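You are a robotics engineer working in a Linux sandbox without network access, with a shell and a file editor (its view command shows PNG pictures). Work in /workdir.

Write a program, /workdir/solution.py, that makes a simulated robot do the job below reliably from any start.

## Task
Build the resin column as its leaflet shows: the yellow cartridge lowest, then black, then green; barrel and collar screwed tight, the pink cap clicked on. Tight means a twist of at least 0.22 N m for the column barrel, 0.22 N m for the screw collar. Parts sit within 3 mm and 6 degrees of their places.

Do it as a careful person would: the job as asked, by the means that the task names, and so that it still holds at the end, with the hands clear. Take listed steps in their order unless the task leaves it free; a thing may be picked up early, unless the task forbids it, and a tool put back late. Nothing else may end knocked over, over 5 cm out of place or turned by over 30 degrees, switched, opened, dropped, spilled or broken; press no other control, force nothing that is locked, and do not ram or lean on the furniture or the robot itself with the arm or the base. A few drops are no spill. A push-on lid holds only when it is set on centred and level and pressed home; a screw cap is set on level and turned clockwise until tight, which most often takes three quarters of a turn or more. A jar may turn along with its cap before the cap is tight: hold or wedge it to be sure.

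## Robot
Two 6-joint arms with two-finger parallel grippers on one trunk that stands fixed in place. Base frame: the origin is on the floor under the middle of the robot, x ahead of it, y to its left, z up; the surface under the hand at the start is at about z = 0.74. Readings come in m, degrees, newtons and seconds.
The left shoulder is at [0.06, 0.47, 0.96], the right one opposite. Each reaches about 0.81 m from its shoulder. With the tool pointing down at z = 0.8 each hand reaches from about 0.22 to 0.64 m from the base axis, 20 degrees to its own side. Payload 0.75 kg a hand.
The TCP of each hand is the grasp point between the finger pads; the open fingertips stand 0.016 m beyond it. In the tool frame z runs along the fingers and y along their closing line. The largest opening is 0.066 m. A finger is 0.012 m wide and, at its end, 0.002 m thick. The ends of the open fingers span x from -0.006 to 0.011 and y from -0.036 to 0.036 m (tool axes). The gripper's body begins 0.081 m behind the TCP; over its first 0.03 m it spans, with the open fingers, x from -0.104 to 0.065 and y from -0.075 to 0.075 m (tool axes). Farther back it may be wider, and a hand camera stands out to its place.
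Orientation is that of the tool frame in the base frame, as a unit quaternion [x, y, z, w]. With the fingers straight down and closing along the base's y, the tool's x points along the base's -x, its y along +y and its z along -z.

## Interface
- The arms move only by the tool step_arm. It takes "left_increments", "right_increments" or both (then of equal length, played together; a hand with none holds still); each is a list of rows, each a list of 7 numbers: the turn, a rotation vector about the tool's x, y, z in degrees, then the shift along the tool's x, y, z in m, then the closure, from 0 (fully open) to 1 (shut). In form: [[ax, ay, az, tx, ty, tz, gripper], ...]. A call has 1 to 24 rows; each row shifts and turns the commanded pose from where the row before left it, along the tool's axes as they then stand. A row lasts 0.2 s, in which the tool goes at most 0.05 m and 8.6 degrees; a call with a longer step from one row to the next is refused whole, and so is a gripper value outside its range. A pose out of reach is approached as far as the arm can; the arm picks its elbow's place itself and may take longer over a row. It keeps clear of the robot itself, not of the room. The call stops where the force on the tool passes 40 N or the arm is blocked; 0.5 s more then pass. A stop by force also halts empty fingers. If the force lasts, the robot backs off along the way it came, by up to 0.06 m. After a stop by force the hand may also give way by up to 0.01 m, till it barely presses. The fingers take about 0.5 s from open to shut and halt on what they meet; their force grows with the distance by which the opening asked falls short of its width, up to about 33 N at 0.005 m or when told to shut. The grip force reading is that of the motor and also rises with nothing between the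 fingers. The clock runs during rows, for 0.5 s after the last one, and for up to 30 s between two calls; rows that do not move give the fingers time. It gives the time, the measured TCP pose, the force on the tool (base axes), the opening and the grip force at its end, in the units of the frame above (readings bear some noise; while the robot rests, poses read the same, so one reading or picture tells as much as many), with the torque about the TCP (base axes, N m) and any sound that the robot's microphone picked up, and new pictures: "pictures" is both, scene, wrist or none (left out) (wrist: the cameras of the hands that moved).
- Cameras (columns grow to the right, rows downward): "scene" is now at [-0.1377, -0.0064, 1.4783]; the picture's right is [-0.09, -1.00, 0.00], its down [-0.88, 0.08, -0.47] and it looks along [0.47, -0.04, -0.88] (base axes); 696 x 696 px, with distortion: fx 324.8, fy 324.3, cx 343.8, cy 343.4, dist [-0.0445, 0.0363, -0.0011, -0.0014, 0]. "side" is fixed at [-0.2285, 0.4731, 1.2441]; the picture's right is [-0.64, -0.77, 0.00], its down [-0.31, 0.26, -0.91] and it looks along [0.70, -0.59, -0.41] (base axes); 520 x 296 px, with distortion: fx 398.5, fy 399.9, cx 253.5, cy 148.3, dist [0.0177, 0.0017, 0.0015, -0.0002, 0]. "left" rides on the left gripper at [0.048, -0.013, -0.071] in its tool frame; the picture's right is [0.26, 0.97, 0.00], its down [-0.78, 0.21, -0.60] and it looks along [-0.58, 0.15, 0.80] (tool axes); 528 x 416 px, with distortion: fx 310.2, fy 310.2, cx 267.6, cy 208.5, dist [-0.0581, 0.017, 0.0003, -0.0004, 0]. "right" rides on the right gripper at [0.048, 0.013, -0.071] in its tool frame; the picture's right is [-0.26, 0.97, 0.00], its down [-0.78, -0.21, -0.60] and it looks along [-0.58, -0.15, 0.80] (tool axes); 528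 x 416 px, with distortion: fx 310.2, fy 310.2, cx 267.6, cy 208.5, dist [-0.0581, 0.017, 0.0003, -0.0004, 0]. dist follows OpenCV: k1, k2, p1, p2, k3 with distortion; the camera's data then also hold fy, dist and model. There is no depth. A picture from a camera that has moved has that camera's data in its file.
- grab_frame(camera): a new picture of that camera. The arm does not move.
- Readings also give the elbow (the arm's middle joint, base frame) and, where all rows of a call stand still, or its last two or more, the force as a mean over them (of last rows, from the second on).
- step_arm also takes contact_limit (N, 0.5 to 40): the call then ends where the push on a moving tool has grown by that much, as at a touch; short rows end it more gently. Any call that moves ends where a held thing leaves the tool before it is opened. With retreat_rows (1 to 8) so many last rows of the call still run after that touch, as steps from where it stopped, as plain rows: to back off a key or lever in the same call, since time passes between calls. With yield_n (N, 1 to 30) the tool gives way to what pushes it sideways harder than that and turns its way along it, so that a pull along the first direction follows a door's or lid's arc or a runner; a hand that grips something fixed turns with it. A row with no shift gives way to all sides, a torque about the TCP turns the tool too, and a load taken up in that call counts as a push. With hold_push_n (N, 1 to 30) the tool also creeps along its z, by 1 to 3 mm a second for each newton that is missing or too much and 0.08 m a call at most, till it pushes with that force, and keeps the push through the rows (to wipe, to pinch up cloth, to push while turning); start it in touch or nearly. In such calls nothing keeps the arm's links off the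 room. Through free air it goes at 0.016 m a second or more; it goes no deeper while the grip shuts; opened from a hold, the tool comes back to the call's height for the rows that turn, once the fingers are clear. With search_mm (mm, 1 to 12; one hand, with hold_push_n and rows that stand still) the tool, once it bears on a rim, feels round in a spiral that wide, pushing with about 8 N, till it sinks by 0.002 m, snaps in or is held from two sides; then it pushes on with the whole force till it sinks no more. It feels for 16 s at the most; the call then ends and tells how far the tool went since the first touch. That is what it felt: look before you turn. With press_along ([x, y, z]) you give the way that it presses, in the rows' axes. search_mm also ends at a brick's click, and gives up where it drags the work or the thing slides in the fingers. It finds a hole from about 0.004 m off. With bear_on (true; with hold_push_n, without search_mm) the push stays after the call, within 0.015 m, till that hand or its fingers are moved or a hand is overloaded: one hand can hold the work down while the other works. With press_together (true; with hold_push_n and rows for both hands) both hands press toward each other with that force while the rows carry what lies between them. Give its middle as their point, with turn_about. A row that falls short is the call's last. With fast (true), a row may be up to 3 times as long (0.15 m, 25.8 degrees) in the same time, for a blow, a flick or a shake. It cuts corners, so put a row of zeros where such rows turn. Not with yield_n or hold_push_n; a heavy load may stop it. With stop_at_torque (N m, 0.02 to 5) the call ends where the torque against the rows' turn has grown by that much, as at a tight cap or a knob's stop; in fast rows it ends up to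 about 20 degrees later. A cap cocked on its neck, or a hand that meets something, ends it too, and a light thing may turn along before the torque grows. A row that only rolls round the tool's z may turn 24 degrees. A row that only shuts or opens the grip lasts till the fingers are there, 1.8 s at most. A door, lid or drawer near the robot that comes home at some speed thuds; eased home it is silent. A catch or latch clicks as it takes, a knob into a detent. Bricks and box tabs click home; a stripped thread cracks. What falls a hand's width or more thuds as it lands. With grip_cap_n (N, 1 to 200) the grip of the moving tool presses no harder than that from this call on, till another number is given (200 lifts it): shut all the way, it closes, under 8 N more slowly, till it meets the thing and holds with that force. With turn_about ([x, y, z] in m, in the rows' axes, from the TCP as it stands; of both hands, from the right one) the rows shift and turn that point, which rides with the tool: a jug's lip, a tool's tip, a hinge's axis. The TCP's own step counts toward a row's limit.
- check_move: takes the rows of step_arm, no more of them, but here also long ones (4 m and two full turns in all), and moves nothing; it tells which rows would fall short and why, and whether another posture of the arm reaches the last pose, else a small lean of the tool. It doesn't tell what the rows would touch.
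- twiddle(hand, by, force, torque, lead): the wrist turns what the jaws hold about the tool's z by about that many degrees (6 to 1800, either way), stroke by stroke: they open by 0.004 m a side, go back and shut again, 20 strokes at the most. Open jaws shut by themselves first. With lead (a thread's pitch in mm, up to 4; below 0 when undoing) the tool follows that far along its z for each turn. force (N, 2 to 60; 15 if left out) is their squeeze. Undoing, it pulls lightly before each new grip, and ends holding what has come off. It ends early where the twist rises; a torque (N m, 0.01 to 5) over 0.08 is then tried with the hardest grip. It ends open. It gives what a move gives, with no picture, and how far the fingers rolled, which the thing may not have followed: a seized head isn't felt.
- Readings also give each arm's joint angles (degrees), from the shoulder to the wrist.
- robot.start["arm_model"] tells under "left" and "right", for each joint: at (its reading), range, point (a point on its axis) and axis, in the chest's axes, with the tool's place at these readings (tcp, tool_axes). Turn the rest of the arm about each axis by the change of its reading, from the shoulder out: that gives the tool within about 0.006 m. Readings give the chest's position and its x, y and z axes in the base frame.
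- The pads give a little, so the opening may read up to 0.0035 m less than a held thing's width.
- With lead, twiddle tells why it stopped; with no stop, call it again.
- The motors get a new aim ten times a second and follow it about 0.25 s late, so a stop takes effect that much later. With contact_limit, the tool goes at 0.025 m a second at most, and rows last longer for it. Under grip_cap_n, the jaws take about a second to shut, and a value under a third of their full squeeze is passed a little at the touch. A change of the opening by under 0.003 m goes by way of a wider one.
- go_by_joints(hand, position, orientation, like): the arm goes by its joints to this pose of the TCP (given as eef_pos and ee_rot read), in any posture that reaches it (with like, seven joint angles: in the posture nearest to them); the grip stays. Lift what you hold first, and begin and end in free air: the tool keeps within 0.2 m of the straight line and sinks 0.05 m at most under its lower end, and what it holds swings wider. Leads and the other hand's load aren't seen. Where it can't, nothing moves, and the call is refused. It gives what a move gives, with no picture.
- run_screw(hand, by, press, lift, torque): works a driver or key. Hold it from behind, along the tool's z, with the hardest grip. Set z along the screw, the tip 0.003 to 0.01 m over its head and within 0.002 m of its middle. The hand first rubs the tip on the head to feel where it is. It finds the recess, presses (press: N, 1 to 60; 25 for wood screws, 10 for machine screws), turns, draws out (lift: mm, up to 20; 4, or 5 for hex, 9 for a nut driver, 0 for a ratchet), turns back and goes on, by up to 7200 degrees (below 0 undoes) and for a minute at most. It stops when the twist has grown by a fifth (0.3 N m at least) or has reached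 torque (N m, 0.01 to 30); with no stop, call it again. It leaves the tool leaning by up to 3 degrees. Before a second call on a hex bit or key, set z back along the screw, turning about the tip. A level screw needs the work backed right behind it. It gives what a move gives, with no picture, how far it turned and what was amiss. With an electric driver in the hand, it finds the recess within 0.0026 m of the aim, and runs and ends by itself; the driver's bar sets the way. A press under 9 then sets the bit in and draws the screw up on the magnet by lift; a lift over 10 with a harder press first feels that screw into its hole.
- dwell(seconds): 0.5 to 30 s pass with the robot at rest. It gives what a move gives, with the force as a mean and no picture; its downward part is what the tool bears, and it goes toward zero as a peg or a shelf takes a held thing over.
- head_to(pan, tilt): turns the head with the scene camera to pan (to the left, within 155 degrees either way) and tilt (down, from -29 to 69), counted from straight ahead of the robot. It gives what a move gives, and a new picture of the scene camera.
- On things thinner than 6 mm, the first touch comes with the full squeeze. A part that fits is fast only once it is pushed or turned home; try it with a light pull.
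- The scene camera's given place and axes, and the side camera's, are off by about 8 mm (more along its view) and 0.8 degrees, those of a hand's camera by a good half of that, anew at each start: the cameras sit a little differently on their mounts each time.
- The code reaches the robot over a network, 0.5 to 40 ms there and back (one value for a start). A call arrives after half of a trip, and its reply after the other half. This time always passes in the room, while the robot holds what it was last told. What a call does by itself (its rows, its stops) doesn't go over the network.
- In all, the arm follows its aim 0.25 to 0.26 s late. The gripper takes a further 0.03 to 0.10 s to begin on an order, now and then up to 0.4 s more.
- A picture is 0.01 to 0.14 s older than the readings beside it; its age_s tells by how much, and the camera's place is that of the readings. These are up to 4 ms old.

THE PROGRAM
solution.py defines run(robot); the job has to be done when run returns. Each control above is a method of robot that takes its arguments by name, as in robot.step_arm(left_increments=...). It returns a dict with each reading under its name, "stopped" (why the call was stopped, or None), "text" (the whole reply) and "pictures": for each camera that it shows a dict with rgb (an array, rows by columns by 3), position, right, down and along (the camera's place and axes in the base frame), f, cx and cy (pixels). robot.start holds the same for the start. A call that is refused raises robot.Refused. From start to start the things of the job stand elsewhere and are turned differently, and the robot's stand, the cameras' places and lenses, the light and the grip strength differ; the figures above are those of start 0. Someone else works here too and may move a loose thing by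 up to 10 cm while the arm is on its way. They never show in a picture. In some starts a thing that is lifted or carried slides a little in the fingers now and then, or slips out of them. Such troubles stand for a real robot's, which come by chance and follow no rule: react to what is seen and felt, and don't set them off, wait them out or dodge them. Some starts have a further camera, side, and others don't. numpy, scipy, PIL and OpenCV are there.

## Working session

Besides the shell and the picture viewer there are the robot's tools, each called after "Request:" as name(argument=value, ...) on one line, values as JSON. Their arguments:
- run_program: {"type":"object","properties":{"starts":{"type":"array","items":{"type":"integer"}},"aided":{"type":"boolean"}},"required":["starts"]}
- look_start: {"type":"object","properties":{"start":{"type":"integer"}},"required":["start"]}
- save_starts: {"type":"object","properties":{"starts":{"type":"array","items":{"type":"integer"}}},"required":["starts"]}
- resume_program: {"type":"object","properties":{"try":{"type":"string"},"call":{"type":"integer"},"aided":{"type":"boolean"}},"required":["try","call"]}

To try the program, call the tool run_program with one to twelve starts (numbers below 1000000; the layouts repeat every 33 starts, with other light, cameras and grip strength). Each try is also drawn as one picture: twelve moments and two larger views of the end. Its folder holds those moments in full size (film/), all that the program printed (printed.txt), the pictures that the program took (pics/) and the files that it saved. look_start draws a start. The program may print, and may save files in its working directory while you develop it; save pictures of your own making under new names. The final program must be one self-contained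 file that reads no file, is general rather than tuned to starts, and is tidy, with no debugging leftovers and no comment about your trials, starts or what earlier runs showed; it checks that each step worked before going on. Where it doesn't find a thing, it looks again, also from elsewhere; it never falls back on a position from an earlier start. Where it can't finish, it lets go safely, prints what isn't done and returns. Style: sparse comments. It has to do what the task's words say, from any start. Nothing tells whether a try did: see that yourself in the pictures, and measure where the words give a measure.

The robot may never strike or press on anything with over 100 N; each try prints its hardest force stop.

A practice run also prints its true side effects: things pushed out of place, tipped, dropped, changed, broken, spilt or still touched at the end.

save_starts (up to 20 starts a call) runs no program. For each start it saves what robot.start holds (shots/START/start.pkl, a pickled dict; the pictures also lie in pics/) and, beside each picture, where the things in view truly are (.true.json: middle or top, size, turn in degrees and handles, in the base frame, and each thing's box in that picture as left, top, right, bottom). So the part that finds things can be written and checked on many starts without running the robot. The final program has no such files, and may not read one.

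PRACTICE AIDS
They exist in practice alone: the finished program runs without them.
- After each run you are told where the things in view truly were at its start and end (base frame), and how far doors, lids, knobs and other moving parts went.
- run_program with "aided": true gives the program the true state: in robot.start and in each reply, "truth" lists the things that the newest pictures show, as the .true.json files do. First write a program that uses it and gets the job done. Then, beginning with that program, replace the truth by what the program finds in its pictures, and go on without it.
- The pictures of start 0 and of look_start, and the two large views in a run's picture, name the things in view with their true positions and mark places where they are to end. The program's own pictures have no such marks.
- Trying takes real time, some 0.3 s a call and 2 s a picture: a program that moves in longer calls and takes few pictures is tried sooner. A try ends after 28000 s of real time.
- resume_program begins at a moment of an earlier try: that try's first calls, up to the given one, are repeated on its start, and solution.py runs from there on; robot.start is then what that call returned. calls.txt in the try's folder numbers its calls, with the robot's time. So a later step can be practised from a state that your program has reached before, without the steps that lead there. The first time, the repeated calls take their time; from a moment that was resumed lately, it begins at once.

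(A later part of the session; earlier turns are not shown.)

```bash
cd /workdir && cat build.sh && wc -l src/*.py && ls runs | tail -5 && cat src/i_job.py
```

```text
#!/bin/bash
# build.sh [extra dev files]
cd /workdir; cat src/[a-y]_*.py "$@" > solution.py; python -m py_compile solution.py && wc -l solution.py
  105 src/a_geo.py
  162 src/b_shapes.py
  153 src/c_vision.py
  175 src/d_arm.py
   58 src/e_calib.py
  287 src/f_plan.py
  223 src/g_look.py
  170 src/h_scout.py
  386 src/i_job.py
 1719 total
034_start128
034_start129
034_start131
035_start125
035_start133


class Hand:
    """One part's way into the column, in one arm's fingers."""

    def __init__(self, job, part, move):
        self.room, self.scout, self.planner = job.room, job.scout, job.planner
        self.part, self.move, self.arm = part, move, move.arm
        self.axis = (self.room.axis if move.spot is None else move.spot) @ upright(0, move.turn)
        self.scout.use(self.arm)

    def goal(self, z, turn=0):
        """The tool's pose that has the held part on the axis, with its underside at z."""
        return self.axis @ upright(z, turn) @ inv(self.arm.grasp)

    @property
    def height(self):
        return (inv(self.axis) @ self.arm.pose @ self.arm.grasp)[2, 3]

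    @property
    def fingertips(self):
        """The height of the fingers' lowest corner over the held part's underside."""
        return put(inv(self.arm.grasp), finger_corners(self.arm.opening))[:, 2].min()

    def seize(self, hold, opening):
        """Takes the part with the tool at this pose in its frame, looking at it twice on the way."""
        arm, part, views, expected = self.arm, self.part, [], self.part.centre
        for back in (45, 18):
            T = arm.within(part.pose @ hold @ upright(-back))
            views.append(arm.go(*([T] if views else self.room.route(arm, T)), speed=100 if views else 200, look=True))
            found = self.scout.finder.follow_up(part, views)
            if found.score < .11:
                part.sure = False
                raise Setback('the %s is not where it was' % part.name)
            part.pose = found.pose
            if np.linalg.norm(part.centre - expected) > 9:
                raise Setback('the %s has moved' % part.name)
            arm.spread(opening)
        T = part.pose @ hold
        if part.thin:  # a little deeper where there is air under it
            on_column = self.room.off_axis(part.centre) < 25
            support = self.room.foot[2, 3] + part.mouth if on_column else self.room.floor(part.centre)
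            T = frame(max(-.7, support - part.pose[2, 3]) * UP) @ T
        part.failed_grasps.append((arm, T))
        arm.go(T @ upright(-3), T, speed=40)
        arm.settle([0, 0, TIP], put(T, [0, 0, TIP]), 1.2, .5 if part.thin else 1)
        if (span(arm.pose, T) > [4, 5]).any():
            raise Setback('the hand does not get to the %s' % part.name)
        arm.held, arm.grasp = part, inv(arm.pose) @ part.pose
        arm.shut(part.force)
        self.check_hold()
        part.delivered, part.failed_grasps = self.room.off_axis(part.centre) < 25, []

    def pick(self):
        arm, part = self.arm, self.part
        self.seize(part.hold(self.move.azimuth, self.move.tilt), part.opening)
        arm.grasp = arm.grasp @ upright(0, self.move.azimuth)
        arm.grasp[1, 3] -= put(arm.grasp, part.height * UP)[1]
        if not part.turned:
            self.gauge(arm.go(arm.within(frame(25 * UP) @ arm.pose), speed=60, look=True))

    def check_hold(self):
        if not self.arm.gripping:
            raise Setback('the %s is not in the fingers' % self.part.name)

    def check_room(self, z):
        if not self.room.roomy(self.arm, self.goal(z)):
            raise Setback('the %s sits askew in the fingers' % self.part.name)

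    def gauge(self, picture):
        """Measures how the held part sits in the fingers, where it may slide or swing; tells how far it has."""
        self.check_hold()
        before, shape = self.arm.grasp, self.part.shape
        near = fit(shape, [picture], before, [1, 1, .7, 1, 1, .01], camera=picture.mount)
        pinch = upright(self.part.height)
        roll = 6 if self.part.thin else 1
        slips = [[x, 0, z, 0, 0, 0] for x, z in product((-3, 0, 3), (-6, -3, 0))]
        swings = [[0, 0, 0, a, b, 0] for a, b in ((0, -12), (0, 12), (-roll, 0), (roll, 0))]
        far = best(fit(shape, [picture], before @ pinch @ step(x) @ inv(pinch), [4, .7, 4, roll, 8, .01],
                       camera=picture.mount) for x in slips + swings)
        # a disc just over the mouth is easily mixed up with the rim behind it
        mistakable = self.part.thin and span(self.goal(self.part.mouth), self.arm.pose)[0] < 9
        found = far if far.score > near.score + (.2 if mistakable else .06) else near
        if found.score < .3:
            raise Setback('the %s has shifted in the fingers' % self.part.name)
        self.arm.grasp = found.pose
        return span(before, found.pose)[0]

    def vantage(self, z):
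        """The goal at this height, drawn back till the camera has the column's mouth in view."""
        for back in range(0, 100, 10):
            T = frame(-back * self.axis[:3, 0]) @ self.goal(z)
            _, down, depth = put(inv(T @ self.arm.mount) @ self.axis, self.part.mouth * UP)
            if down / depth > -.55:
                break
        return T

    def align(self, high, low):
        """Brings the held part over the column, measuring both with the same camera."""
        arm, foot, views = self.arm, self.room.foot, []
        shape = self.scout.column(2 if self.part.name in ('screw collar', 'luer cap') else 1)
        for _ in range(2):
            self.check_room(low)
            way = [self.goal(high), self.goal(low)] if views else self.room.route(arm, self.vantage(high))
            views.append(arm.go(*way, speed=40 if views else 140, look=True))
            self.gauge(views[-1])
            near = fit(shape, views, foot, [1.5, 1.5, .3, .05, .05, .3], (5, 3, 2), prior=self.room.foot)
            far = best(fit(shape, views, frame([x, y, 0]) @ self.room.foot, [2.5, 2.5, .3, .05, .05, .3], (3, 2))
                       for x, y in product(range(-4, 5, 2), repeat=2))
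            agreement, foot = far if far.score > near.score + .1 else near
            if agreement < .25:
                raise Setback('the column is not where it was')
            self.axis = frame(foot[:3, 3]) @ upright(0, self.move.turn)

    def hover(self, z, level, height=.8):
        """Holds the part still over the column, and again if it has slid on the way."""
        for _ in range(3):
            z = max(z, self.part.mouth + .6 - self.fingertips)
            self.check_room(z)
            self.arm.go(self.goal(z), speed=25)
            self.arm.settle(self.arm.grasp[:3, 3], put(self.axis, z * UP), level, height)
            if self.gauge(self.arm.wait(look=True)) < .6:
                return

    def enter(self, mouth):
        """Sets the held part on the mouth and stirs it there, pressing lightly, till it sinks in."""
        for stir in (1, 1.4, 1.8):
            self.hover(mouth + 3, .8, 1.5)
            for radius, push in ((0, 3), (stir, 3), (2 * stir, 4)):
                self.check_room(mouth)
                ring = circle(radius, 0, 10)[0] if radius else []
                picture = self.arm.follow([frame(d) @ self.goal(mouth - 1.5) for d in [0 * UP, *ring, 0 * UP]],
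                                          push=push, look=True)
                self.gauge(picture)
                if self.height < mouth - 2.5:
                    return
            self.gauge(self.arm.go(self.goal(mouth + 4), speed=25, look=True))
        raise Setback('the %s does not go in' % self.part.name)

    def sink(self, z):
        """Lowers the held part along the column's axis, as far as z or as it goes."""
        while self.height > z + 1:
            aim = max(z, self.height - 6)
            self.arm.go(self.goal(aim), speed=15)
            if aim == z or self.height > aim + 2.5:
                return

    def swing(self, start, end, force):
        """Opens, goes round the part from one (azimuth, tilt) to another and grips it there."""
        arm, part, z = self.arm, self.part, self.part.level()
        arm.spread(part.width + 12)
        grips = [start, start, *np.linspace(start, end, int(abs(np.subtract(end, start)).max() / 10) + 2)]
        poses = [self.axis @ upright(z + 1.5) @ part.hold(*grip) for grip in grips]
        arm.follow(poses)
        arm.settle([0, 0, TIP], put(poses[-1], [0, 0, TIP]), 2, 2)
        arm.grasp = inv(arm.pose) @ self.axis @ upright(z, end[0])
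        arm.shut(force)
        self.check_hold()

    def screw(self):
        """Turns the part home in strokes, gripping so lightly that the fingers slip before the foot turns."""
        arm, part, move = self.arm, self.part, self.move
        azimuth, tilt = self.planner.firm_grip(arm, part)
        firm, light, grip = (azimuth - move.turn, tilt), 450 / part.width, None
        while part.turned < 2 * RUN_DOWN:
            if grip:
                self.swing(grip, (0, move.tilt), light)
            else:
                arm.shut(light)
            sweep = int(np.clip(RUN_DOWN - part.turned, 30, move.sweep))
            angles = np.linspace(0, sweep, sweep // 6 + 1)[1:]
            arm.follow([self.goal(part.level(a), -a) for a in angles], push=3)
            part.turned += sweep
            grip = (-sweep, move.tilt)
            for _ in range(4 * (part.turned >= RUN_DOWN or arm.roll_torque < -.1)):
                self.swing(grip, firm, 33)
                grip, (torque, gave) = firm, self.twist()
                part.fast = torque > .3 and gave < 3
                if part.fast:
                    return
                if torque < .08:
                    break
        raise Setback('the %s does not get tight' % part.name)

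    def twist(self):
        """Twists with a set torque, pressing down so that the foot stays; tells the torque met and the turn."""
        arm, before = self.arm, self.arm.pose
        for twist in (.3, .45, .45, .45):
            lead = arm.strain(arm.q, [0, 0, TIP], 9, twist)
            arm.play([arm.q + lead / 2] + [arm.q + lead] * 3)
            torque = -arm.roll_torque
            if twist > .3 and torque < .08:
                break
        gave = abs(unstep(inv(before) @ arm.pose)[5])
        arm.play([arm.q] * 2)
        return torque, gave

    def click(self):
        """Presses the cap down, harder and harder, till it is heard to take."""
        arm, part = self.arm, self.part
        for push in (4, 8, 12, 17, 22, 28):
            if arm.latched or not -4 < self.height - part.seat < (6 if push < 10 else 3):
                break
            if push == 8:
                arm.shut(33)
            arm.play([arm.q + arm.strain(arm.q, arm.grasp[:3, 3], push)] * 3)
        if not arm.latched:
            raise Setback('the cap does not click')
        arm.play([arm.q + arm.strain(arm.q, arm.grasp[:3, 3], 5)] * 2)
        arm.let_go()
        part.fast = arm.latched

    def insert(self):
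        part = self.part
        if part.name == 'screw collar':
            self.align(200, 180)
            self.enter(167)
        else:
            self.align(part.mouth + 14, part.mouth + 4)
        if part.thin:
            self.hover(part.mouth + .8, .4)
        elif part.name == 'column barrel':
            self.hover(part.mouth + 1, .7)
        else:
            self.enter(part.mouth)
            self.sink(part.seat + 3 if part.screwed else max(part.seat, BARREL_TOP + 1 - self.fingertips))

    def assemble(self):
        self.arm.latched, self.part.delivered = False, True
        if not self.part.turned:
            self.insert()
        if self.part.name == 'luer cap':
            return self.click()
        if self.part.screwed:
            self.screw()
        self.arm.let_go()

    def set_down(self):
        arm = self.arm
        self.gauge(arm.go(*self.room.route(arm, frame(12 * UP) @ self.goal(0)), speed=140, look=True))
        arm.go(frame(.5 * UP) @ self.goal(0), speed=20)
        arm.let_go()
        self.scout.place(self.part, self.move.spot)


def persist(action, tries=4):
    for _ in range(tries - 1):
        try:
            return action()
        except Setback as setback:
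            print(setback)
    return action()


class Job:
    def __init__(self, robot):
        self.arms = [Arm(robot, name) for name in ('right', 'left')]
        self.parts = [Part(name) for name in SEATS]
        self.room = Room(self.parts)
        self.planner = Planner(self.arms, self.room)
        self.scout = Scout(robot, self.arms, self.room)

    def put_away(self, arm):
        """Stands a held part on a free spot, as it hangs in the fingers."""
        part, posts = arm.held, self.room.posts([arm.held])
        arm.go(arm.within(frame(30 * UP) @ arm.pose), speed=40)
        points = put(arm.pose, np.r_[put(arm.grasp, part.shape.rims), finger_corners(part.opening)])
        lowest = np.r_[put(arm.pose @ arm.grasp, part.shape.middle)[:2], points[:, 2].min()]
        options = [(4 * rank, frame(spot + UP, rot([0, 0, turn])) @ frame(-lowest) @ arm.pose)
                   for rank, spot in enumerate(self.planner.spots(posts, 12)) for turn in (0, -20, 20, -40, 40, -60, 60)]
        _, B = min(options, key=lambda option: option[0] + self.room.cost(arm, option[1], part.opening, posts))
        arm.go(*self.room.route(arm, arm.within(frame(12 * UP) @ B)), speed=140)
        arm.go(arm.within(B), speed=20)
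        part.delivered &= not arm.gripping

    def back_off(self):
        """After a setback: leaves the fingers empty and clear, and the part at rest."""
        for arm in self.arms:
            if arm.held and arm.gripping and not (arm.held.turned or arm.held.fast):
                try:
                    self.put_away(arm)
                except Setback as setback:
                    print(setback)
            if arm.held:
                arm.let_go()

    def check(self, part):
        """Looks whether a part that was let go at the column has taken its place."""
        T = self.scout.inspect(part)
        if T is None or tilt_of(T) > 5 or part.turned > RUN_DOWN and T[2, 3] > part.seat + 3:
            part.turned, part.fast = 0, False
        part.turned = min(part.turned, RUN_DOWN)
        if T is not None:
            seated = np.linalg.norm(T[:3, 3] - part.seat * UP) < 2.5 and tilt_of(T) < 5
            part.fitted = seated and (part.fast or not (part.screwed or part.name == 'luer cap'))
            self.scout.place(part, self.room.axis @ (upright(part.seat) if part.fitted else T))

    def fetch(self, part):
        """Gets a part out of an awkward place, or else takes away what stands next to it."""
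        pinch = self.planner.any_pinch(part)
        if pinch is None:
            part.sure = False
            near = [p for p in self.parts if p.sure and not p.fitted and np.linalg.norm(p.centre - part.centre) < 110]
            for other in sorted(near, key=lambda p: np.linalg.norm(p.centre - part.centre) - p.shape.height / 2):
                if self.planner.plan(other, aside=True):
                    return self.carry(other, aside=True)
            raise Setback('the %s is out of reach' % part.name)
        arm, T = pinch
        Hand(self, part, NO_MOVE._replace(arm=arm, turn=0)).seize(inv(part.pose) @ T, part.opening - 2)
        self.put_away(arm)
        arm.let_go()

    def carry(self, part, **options):
        """One move of the part: into the column or to a better spot."""
        if not part.sure or part.leaning and not part.delivered:  # what leans may have slid down since
            self.scout.locate(part)
        move = self.planner.plan(part, **options)
        if move is None:
            return self.fetch(part)
        hand = Hand(self, part, move._replace(azimuth=move.turn) if part.turned else move)
        hand.pick()
        if move.spot is None:
            hand.assemble()
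        else:
            hand.set_down()

    def install(self, part):
        troubled = False
        for _ in range(12):
            try:
                if part.delivered and not part.sure:
                    self.check(part)
                elif troubled:
                    self.scout.face_column(part)
                if part.fitted:
                    return
                troubled = False
                self.carry(part)
            except Setback as setback:
                print(setback)
                troubled = True
                self.back_off()
        raise Missing('the %s does not take its place' % part.name)

    def clear_way(self, part):
        """Moves a part that the grown column would shield from both hands."""
        for _ in range(3):
            try:
                if not part.sure:
                    self.scout.locate(part)
                if self.planner.plan(part, tall=True):
                    return
                self.carry(part, aside=True)
            except Setback as setback:
                print(setback)
                self.back_off()

    def assemble(self):
        for i, part in enumerate(self.parts):
            if part.name == 'column barrel' and not part.fitted:
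                for later in self.parts[i + 1:]:
                    self.clear_way(later)
            self.install(part)

    def build(self):
        for arm in self.arms:
            arm.anchor()
        for stage in (self.scout.get_bearings, self.scout.take_stock):
            persist(stage)
        self.assemble()

    def withdraw(self):
        self.back_off()
        if self.scout.active:
            self.scout.park(self.scout.active)


def run(robot):
    job = Job(robot)
    for stage in (job.build, job.withdraw):
        try:
            stage()
        except (Setback, Missing, robot.Refused) as trouble:
            print('Stopping:', trouble)
    missing = [part.name for part in job.parts if not part.fitted]
    print('Not fitted: ' + ', '.join(missing) if missing else 'The column is built.')
```

```bash
cd /workdir && cat src/a_geo.py src/b_shapes.py src/c_vision.py
```

```text
import re
from collections import namedtuple
from functools import cached_property, lru_cache
from itertools import product

import numpy as np
import cv2
from scipy.spatial.transform import Rotation

# Lengths are in mm; poses are 4 x 4 matrices in the base frame.
SHOULDER = {'left': np.array([60., 470, 960]), 'right': np.array([60., -470, 960])}
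UPPER, FORE, HAND = 305.9, 300.0, 199.7
FLANGE = np.array([[0, 0, 1], [0, 1, 0], [-1, 0, 0.]])
UP = np.array([0, 0, 1.])


def unit(v):
    v = np.asarray(v, float)
    return v / (np.linalg.norm(v, axis=-1, keepdims=True) + 1e-12)


def rot(degrees):
    return cv2.Rodrigues(np.radians(np.asarray(degrees, float)))[0]


def frame(p=(0, 0, 0), R=None):
    T = np.eye(4)
    T[:3, 3] = p
    if R is not None:
        T[:3, :3] = R
    return T


def upright(z, azimuth=0):
    return frame([0, 0, z], rot([0, 0, azimuth]))


def inv(T):
    return frame(-T[:3, :3].T @ T[:3, 3], T[:3, :3].T)


def put(T, points):
    return np.asarray(points, float) @ T[:3, :3].T + T[:3, 3]


def step(x):
    return frame(x[:3], rot(x[3:6]))


def unstep(T):
    return np.r_[T[:3, 3], Rotation.from_matrix(T[:3, :3]).as_rotvec(degrees=True)]


def span(A, B):
    """The distance and the angle between two poses."""
    return np.linalg.norm(unstep(inv(A) @ B).reshape(2, 3), axis=1)


def lean(azimuth, tilt):
    """Tool axes: the fingers point down and lean towards the azimuth, closing level."""
    return rot([0, 0, azimuth]) @ rot([0, 180 - tilt, 0])


def tilt_of(T):
    return np.degrees(np.arccos(np.clip(T[2, 2], -1, 1)))


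def levelled(T):
    """T turned about its own z till its y is level."""
    return T @ upright(0, np.degrees(np.arctan2(-T[2, 1], -T[2, 0])) if tilt_of(T) > 3 else
                       -np.degrees(np.arctan2(T[1, 0], T[0, 0])))


def forward(hand, q):
    R = rot([0, 0, q[0]]) @ rot([0, q[1], 0])
    p = SHOULDER[hand] + R[:, 2] * UPPER
    R = R @ rot([0, q[2] - 90, 0])
    p = p + R[:, 0] * FORE
    R = R @ rot([q[3], 0, 0]) @ rot([0, q[4], 0])
    return frame(p + R[:, 0] * HAND, R @ rot([q[5], 0, 0]) @ FLANGE)


def bearing(hand, point):
    d = point - SHOULDER[hand]
    return np.degrees(np.arctan2(d[1], d[0]))


def stretch(hand, T):
    return np.linalg.norm(T[:3, 3] - HAND * T[:3, 2] - SHOULDER[hand])


def inverse(hand, T):
    w = T[:3, 3] - HAND * T[:3, 2] - SHOULDER[hand]
    elbow = np.arccos(np.clip((w @ w - UPPER ** 2 - FORE ** 2) / (2 * UPPER * FORE), -1, 1))
    pitch = np.arctan2(np.hypot(w[0], w[1]), w[2])
    pitch -= np.arctan2(FORE * np.sin(elbow), UPPER + FORE * np.cos(elbow))
    q = np.degrees([np.arctan2(w[1], w[0]), pitch, elbow])
    M = (rot([0, 0, q[0]]) @ rot([0, q[1] + q[2] - 90, 0])).T @ T[:3, :3] @ FLANGE.T
    wrist = [np.arctan2(M[1, 0], -M[2, 0]), np.arccos(np.clip(M[0, 0], -1, 1)), np.arctan2(M[0, 1], M[0, 2])]
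    return np.r_[q, np.degrees(wrist)]


def blend(A, B, s):
    turn = unstep(inv(A) @ B)[3:]
    return frame(A[:3, 3] + s * (B[:3, 3] - A[:3, 3]), A[:3, :3] @ rot(s * turn))


def circle(r, z, n):
    a = (np.arange(n) + .5) * 2 * np.pi / n
    return np.c_[r * np.cos(a), r * np.sin(a), np.full(n, z)], np.c_[-np.sin(a), np.cos(a), np.zeros(n)]


def line(a, b, n):
    a, b = np.array(a, float), np.array(b, float)
    return a + (np.arange(n)[:, None] + .5) / n * (b - a), np.tile(unit(b - a), (n, 1))


def joined(pieces):
    return [np.concatenate(column) for column in zip(*pieces)]


class Shape:
    """A turned part on the origin, axis up.

    Tubes and glass are (bore, radius, bottom, top), rings are visible edges (radius, height) and walls are
    visible flanks (radius, bottom, top). Marks tell its ends apart: (lighter ring, darker ring, log contrast).
    """

    def __init__(self, tubes, rings, walls=(), glass=(), marks=()):
        self.tubes, self.rings, self.walls, self.marks = tubes, rings, walls, marks
        self.bulk = [*tubes, *glass]
        self.radius = max(t[1] for t in self.bulk)
        self.height = max(t[3] for t in self.bulk)
        self.middle = self.height / 2 * UP
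        self.edges = joined([circle(r, z, int(np.clip(3 * r, 20, 60))) for r, z in rings])

    @classmethod
    def stack(cls, layers):
        """One shape made of (shape, height) layers."""
        return cls([(a, b, low + z, top + z) for s, z in layers for a, b, low, top in s.tubes],
                   [(r, level + z) for s, z in layers for r, level in s.rings],
                   [(r, low + z, top + z) for s, z in layers for r, low, top in s.walls])

    def turned(self, T, degrees):
        """The pose T, turned about the shape's middle."""
        return T @ frame(self.middle, rot(degrees)) @ frame(-self.middle)

    def hides(self, points, eye, skin=.35):
        hidden = np.zeros(len(points), bool)
        d = eye - points
        dz = np.where(abs(d[:, 2]) < 1e-6, 1e-6, d[:, 2])
        a = (d[:, :2] ** 2).sum(1) + 1e-9
        b = (points[:, :2] * d[:, :2]).sum(1)
        c = (points[:, :2] ** 2).sum(1)
        for bore, radius, bottom, top in self.tubes:
            ends = (np.array([[bottom + skin], [top - skin]]) - points[:, 2]) / dz
            t0, t1 = np.maximum(ends.min(0), 0), np.minimum(ends.max(0), 1)
            t = np.stack([np.minimum(np.maximum(-b / a, t0), t1), t0, t1])
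            r2 = a * t * t + 2 * b * t + c
            inside = r2.max(0) > ((bore + skin) ** 2 if bore else -1)
            hidden |= (t1 > t0) & (r2[0] < (radius - skin) ** 2) & inside
        return hidden

    @cached_property
    def skin(self):
        """Points on the solid surface, and their normals."""
        pieces = []
        for bore, radius, bottom, top in self.tubes:
            for r, (z, side) in product(np.linspace(bore, radius, 4)[1:3], ((top, 1), (bottom, -1))):
                pieces.append((circle(r, z, 10)[0], np.tile(side * UP, (10, 1))))
            for z in np.linspace(bottom, top, int(top - bottom) // 7 + 2)[1:-1]:
                pieces.append((circle(radius, z, 20)[0], circle(1, 0, 20)[0]))
        return joined(pieces)

    @cached_property
    def rims(self):
        return np.concatenate([circle(t[1], z, 20)[0] for t in self.bulk for z in t[2:]])

    def outline(self, eye):
        pieces = [self.edges]
        for r, bottom, top in self.walls:
            spread = np.arccos(r / max(r, np.hypot(eye[0], eye[1])))
            for a in np.arctan2(eye[1], eye[0]) + np.array([-spread, spread]):
                x, y = r * np.cos(a), r * np.sin(a)
                pieces.append(line([x, y, bottom], [x, y, top], int(np.clip((top - bottom) / 2.5, 3, 24))))
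        points, tangents = joined(pieces)
        seen = ~self.hides(points, eye)
        return points[seen], tangents[seen]


class Foot(Shape):
    def outline(self, eye):
        pieces = [Shape.outline(self, eye)]
        for quarter in range(4):
            R = rot([0, 0, 90 * quarter])
            e = eye @ R
            if e[0] < PLATE - 5:
                x, z = PLATE - FILLET, PLATE_TOP - FILLET
                d = unit([e[0] - x, 0, e[2] - z])
                points, tangents = line([x, 5 - x, z], [x, x - 5, z], 16)
                points = (points + FILLET * np.array([d[2], 0, -d[0]])) @ R.T
                seen = ~self.hides(points, eye)
                pieces.append((points[seen], tangents[seen] @ R.T))
        return joined(pieces)


class Fingers:
    """Both fingers in the tool frame."""

    def __init__(self, opening):
        self.gap = opening / 2

    def outline(self, eye):
        pieces = []
        for side in (-1, 1):
            far = [[-1.65 - .354 * d, side * (self.gap + .097 * d), TIP - d] for d in (2, 45)]
            near = [[8.18 + .202 * d, side * (self.gap + 1.8 + .433 * d), TIP - d] for d in (2, 32)]
            end = [[x, side * self.gap, TIP] for x in (0, 6.7)]
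            pieces += [line(*far, 25), line(*near, 25), line(*end, 8)]
        return joined(pieces)

    def hides(self, points, eye, margin=1.5):
        hidden = np.zeros(len(points), bool)
        for side in (-1, 1):
            normals = np.array([[0, 0, 1], [-1, 0, .354], [1, 0, .202], [0, -side, -.097], [0, side, .433]])
            limits = np.array([0, 1.65, 8.18, -self.gap, self.gap + 1.8]) + margin
            room = limits - (points - [0, 0, TIP]) @ normals.T
            rate = (eye - points) @ normals.T
            t = room / np.where(abs(rate) < 1e-9, 1e-9, rate)
            hidden |= np.where(rate < 0, t, 0).max(1).clip(0) < np.where(rate >= 0, t, 1).min(1).clip(None, 1)
        return hidden


TIP = 16.65
PLATE, PLATE_TOP, FILLET = 55, 16, 3
RIM, SOCKET = 58, 46
TABLE, BOARD = 740, 8

FOOT = Foot([(20.45, 24.5, SOCKET, RIM), (20.45, 25, SOCKET, RIM - .5), (0, 25, 0, SOCKET)],
            [(20.45, RIM), (25, RIM - .5), (25, PLATE_TOP)], [(25, 24, 56)])
PEDESTAL = Shape([*FOOT.tubes, (0, PLATE + 4, 0, PLATE_TOP)], FOOT.rings)


def disc(radius, height, bore=0):
    rings = [(radius, height), (radius, 0)] + ([(bore, height), (bore, 0)] if bore else [])
    return Shape([(bore, radius, 0, height)], rings)


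CARTRIDGE = Shape([(0, 16, 1.2, 28.8), (0, 14.8, 0, 30)],
                  [(12.8, 30), (14.8, 30), (16, 28.8), (16, 1.2), (14.8, 0), (12.8, 0)], [(16, 3, 27)])
SHAPES = {
    'large frit': disc(20, 4),
    'seal ring': disc(20, 3, 12.5),
    'column barrel': Shape([(20, 23, 88, 91)],
                           [(20, 106), (16.5, 106), (20, 91), (23, 91), (20, 88), (23, 88), (20, 0), (16.5, 0)],
                           [(20, 5, 80)], glass=[(16.5, 20, 0, 106)]),
    'yellow cartridge': CARTRIDGE,
    'black cartridge': CARTRIDGE,
    'green cartridge': CARTRIDGE,
    'small frit': disc(16, 4),
    'column head': Shape([(0, 16, 0, 10), (0, 20, 10, 13), (0, 6.35, 13, 33), (0, 3, 33, 41)],
                         [(20, 13), (20, 10), (16, 0), (6.35, 33), (6.35, 13), (2.8, 41)], [(6.35, 15, 31)]),
    'screw collar': Shape([(8, 25, 16, 20), (20.5, 25, 0, 16)], [(25, 20), (8, 20), (8, 16), (25, 0), (20.5, 0)], [(25, 2, 18)]),
    'luer cap': Shape([(0, 6.4, 8, 15), (3.3, 6.3, 0, 8), (0, 5.6, 8, 16)],
                      [(5.6, 16), (6.4, 15.1), (6.2, 0), (3.3, 0)], [(6.35, 2, 14)],
                      marks=[((4.8, 0), (1.5, 0), .3), ((6.4, 11), (6.4, 8.8), .12), ((6.4, 6.6), (6.4, 8.8), .12)]),
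}


# Middle and half range of red over green, blue over both, and lightness: logarithms, against the board's grey.
PAINTS = {
    'white': ([.04, -.08, .4], [.07, .065, 1.1]), 'clear': ([.01, -.04, .55], [.11, .1, .7]),
    'cream': ([.09, -.26, .5], [.08, .08, .8]),
    'red': ([.8, -.55, -.2], [.4, .27, 1]), 'pink': ([1, -.05, -.1], [.7, .27, 1.3]),
    'yellow': ([.18, -1.2, -.2], [.22, .75, 1.2]), 'green': ([-.6, -.08, -.5], [.45, .25, 1.1]),
    'blue': ([-.15, .8, -.5], [.27, .5, 1.3]), 'black': ([.02, -.04, -1.5], [.18, .24, .95]),
}
Match = namedtuple('Match', 'score pose')


def best(matches):
    return max(matches, key=lambda match: match.score, default=Match(0, None))


def slopes(rgb, blur):
    """The products xx, xy and yy of the colour gradient, so scaled that faint edges count too."""
    soft = cv2.GaussianBlur(rgb, (0, 0), blur)
    gx, gy = cv2.Sobel(soft, -1, 1, 0) / 8, cv2.Sobel(soft, -1, 0, 1) / 8
    products = np.stack([(gx * gx).mean(2), (gx * gy).mean(2), (gy * gy).mean(2)])
    return products / (products[0] + products[2] + 4)


class Picture:
    def __init__(self, data, arm=None):
        self.rgb = np.ascontiguousarray(data['rgb'], np.float32)
        self.focal = np.array([data['f'], data.get('fy', data['f'])])
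        self.centre = np.array([data['cx'], data['cy']])
        self.dist = np.array(data.get('dist', [0] * 5), float)
        self.size = np.array(self.rgb.shape[1::-1])
        axes = np.array([data['right'], data['down'], data['along']], float).T
        self.given = frame(1000 * np.array(data['position']), Rotation.from_matrix(axes).as_matrix())
        self.arm = arm
        if arm:
            self.q, self.mount, self.fingers = arm.q.copy(), arm.mount, Fingers(arm.opening)
            self.load = arm.held and (arm.held.shape, arm.grasp.copy())

    @cached_property
    def pose(self):
        return self.arm.true(self.q) @ self.mount if self.arm else self.given

    def pixels(self, points):
        """Pixels of points in the camera's frame, and which of them lie in the picture."""
        xy = points[..., :2] / np.maximum(points[..., 2:], 1)
        x, y = xy[..., 0], xy[..., 1]
        k1, k2, p1, p2, k3 = self.dist
        r2 = x * x + y * y
        k = 1 + r2 * (k1 + r2 * (k2 + r2 * k3))
        bent = np.stack([x * k + 2 * p1 * x * y + p2 * (r2 + 2 * x * x),
                         y * k + 2 * p2 * x * y + p1 * (r2 + 2 * y * y)], -1)
        uv = bent * self.focal + self.centre
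        return uv, (points[..., 2] > 15) & (r2 < 3) & ((uv > 3) & (uv < self.size - 4)).all(-1)

    def sample(self, uv, image=None):
        uv = uv.astype(np.float32)
        return cv2.remap(self.rgb if image is None else image, uv[..., 0], uv[..., 1], cv2.INTER_LINEAR,
                         borderMode=cv2.BORDER_REPLICATE)

    @cached_property
    def tones(self):
        r, g, b = np.log((cv2.GaussianBlur(self.rgb, (0, 0), .8) + 6) / (self.arm.grey + 6)).transpose(2, 0, 1)
        return np.dstack([r - g, b - (r + g) / 2, (r + g + b) / 3]).astype(np.float32)

    def painted(self, uv, paint):
        middle, half = np.float32(PAINTS[paint])
        return np.exp(-np.square(np.square((self.sample(uv, self.tones) - middle) / half)).sum(-1))

    def shows(self, points, shape=None, others=()):
        """Pixels of points in the camera's frame, and which of them nothing hides."""
        uv, ok = self.pixels(points)
        ok[ok] = ~self.screened(points[ok], shape)
        for other, T in others:
            back = inv(T) @ self.pose
            ok[ok] = ~other.hides(put(back, points[ok]), back[:3, 3], -.5)
        return uv, ok

    def screened(self, points, shape=None):
        """Which points of the camera's frame lie behind the fingers or behind what they hold."""
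        if not self.arm or isinstance(shape, Fingers):
            return np.zeros(len(points), bool)
        hidden = self.fingers.hides(put(self.mount, points), self.mount[:3, 3])
        if self.load and self.load[0] is not shape:
            back = inv(self.load[1]) @ self.mount
            hidden |= self.load[0].hides(put(back, points), back[:3, 3], -1.5)
        return hidden

    def trace(self, shape, C, others=()):
        """The outline of a shape whose pose in the camera's frame is C: points, pixels and normals."""
        points, tangents = shape.outline(inv(C)[:3, 3])
        uv, ok = self.shows(put(C, points), shape, others)
        along = unit(self.pixels(put(C, points + .1 * tangents))[0] - uv)
        return points[ok], uv[ok], along[ok, ::-1] * [-1, 1]

    def edges(self, uv, normals, band):
        """Offset of the best colour edge across each outline point, and how clear and parallel that edge is."""
        k = np.arange(-band - 1.5, band + 1.6, .5)
        comb = uv[:, None] + k[:, None] * normals[:, None]
        before, middle, after = (self.sample(comb + s * (normals[:, ::-1] * [-1, 1])[:, None]) for s in (-1.4, 0, 1.4))
        strip = (before + middle + after) / 3
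        slope = (strip[:, 4:] - strip[:, :-4] + strip[:, 3:-1] - strip[:, 1:-3]) / 2
        g, k = np.sqrt((slope ** 2).mean(2)), k[3:-3]
        peak = (g[:, 1:-1] >= g[:, :-2]) & (g[:, 1:-1] > g[:, 2:])
        merit = peak * np.sqrt(g[:, 1:-1]) * np.exp(-(k / band) ** 2)
        i, rows = merit.argmax(1), np.arange(len(uv))
        a, b, c = g[rows, i], g[rows, i + 1], g[rows, i + 2]
        askew = ((after - before)[rows, i + 3] ** 2).mean(1)
        sure = np.clip(b / 10, 0, 1) * (merit.max(1) > 0) * b * b / (b * b + askew + 1e-6)
        return k[i] + (.25 * (a - c) / np.minimum(a - 2 * b + c, -1e-6)).clip(-.5, .5), sure

    def evidence(self, shape, C, band, others=()):
        """Normal equations for a small step of the shape in its own frame, and each edge's agreement."""
        points, uv, normals = self.trace(shape, C, others)
        if len(points) < 6:
            return np.zeros((6, 6)), np.zeros(6), np.zeros(0)
        offset, sure = self.edges(uv, normals, band)
        seen = put(C, points)
        across = normals * self.focal / seen[:, 2:]
        pull = np.c_[across, -(across * seen[:, :2]).sum(1) / seen[:, 2]] @ C[:3, :3]
        J = np.c_[pull, np.radians(np.cross(points, pull))]
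        weight = sure ** 2 / (1 + (4 * offset / band) ** 2) / max(1, band / 2) ** 2
        return J.T @ (weight[:, None] * J), J.T @ (weight * offset), sure * np.exp(-(offset / 1.5) ** 2)

    def shift(self, shape, C, reach, others=()):
        """C moved across the view to where its outline best meets edges, within reach pixels."""
        _, uv, normals = self.trace(shape, C, others)
        if len(uv) < 6:
            return C
        padded = np.pad(slopes(self.rgb, 1.3), ((0, 0), (reach, reach), (reach, reach)))
        n = 2 * reach + 1
        score = np.zeros((n, n))
        for (x, y), (a, b) in zip(uv.round().astype(int), normals):
            xx, xy, yy = padded[:, y:y + n, x:x + n]
            score += (a * a - .3) * xx + 2 * a * b * xy + (b * b - .3) * yy
        best = np.array(np.unravel_index(score.argmax(), score.shape))[::-1] - reach
        depth = put(C, [0, 0, getattr(shape, 'height', 0) / 2])[2]
        return frame(np.r_[best / self.focal * depth, 0]) @ C


def fit(shape, views, T, spread, bands=(6, 3, 2), others=(), prior=None, camera=None):
    """Fits a pose to the edges in the pictures. Spread is the prior's, in the shape's frame; with a camera pose
    given, T is in that frame of reference."""
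    prior = T if prior is None else prior
    stiffness = np.diag(1 / np.asarray(spread, float) ** 2)
    for band in np.repeat(bands, 2):
        H, g, agreement = stiffness.copy(), stiffness @ unstep(inv(T) @ prior), []
        for picture in views:
            h, b, a = picture.evidence(shape, inv(picture.pose if camera is None else camera) @ T, band, others)
            H, g = H + h, g + b
            agreement += list(a)
        T = T @ step(np.linalg.solve(H, g))
    return Match(sum(agreement) / (len(agreement) + 5), T)
```

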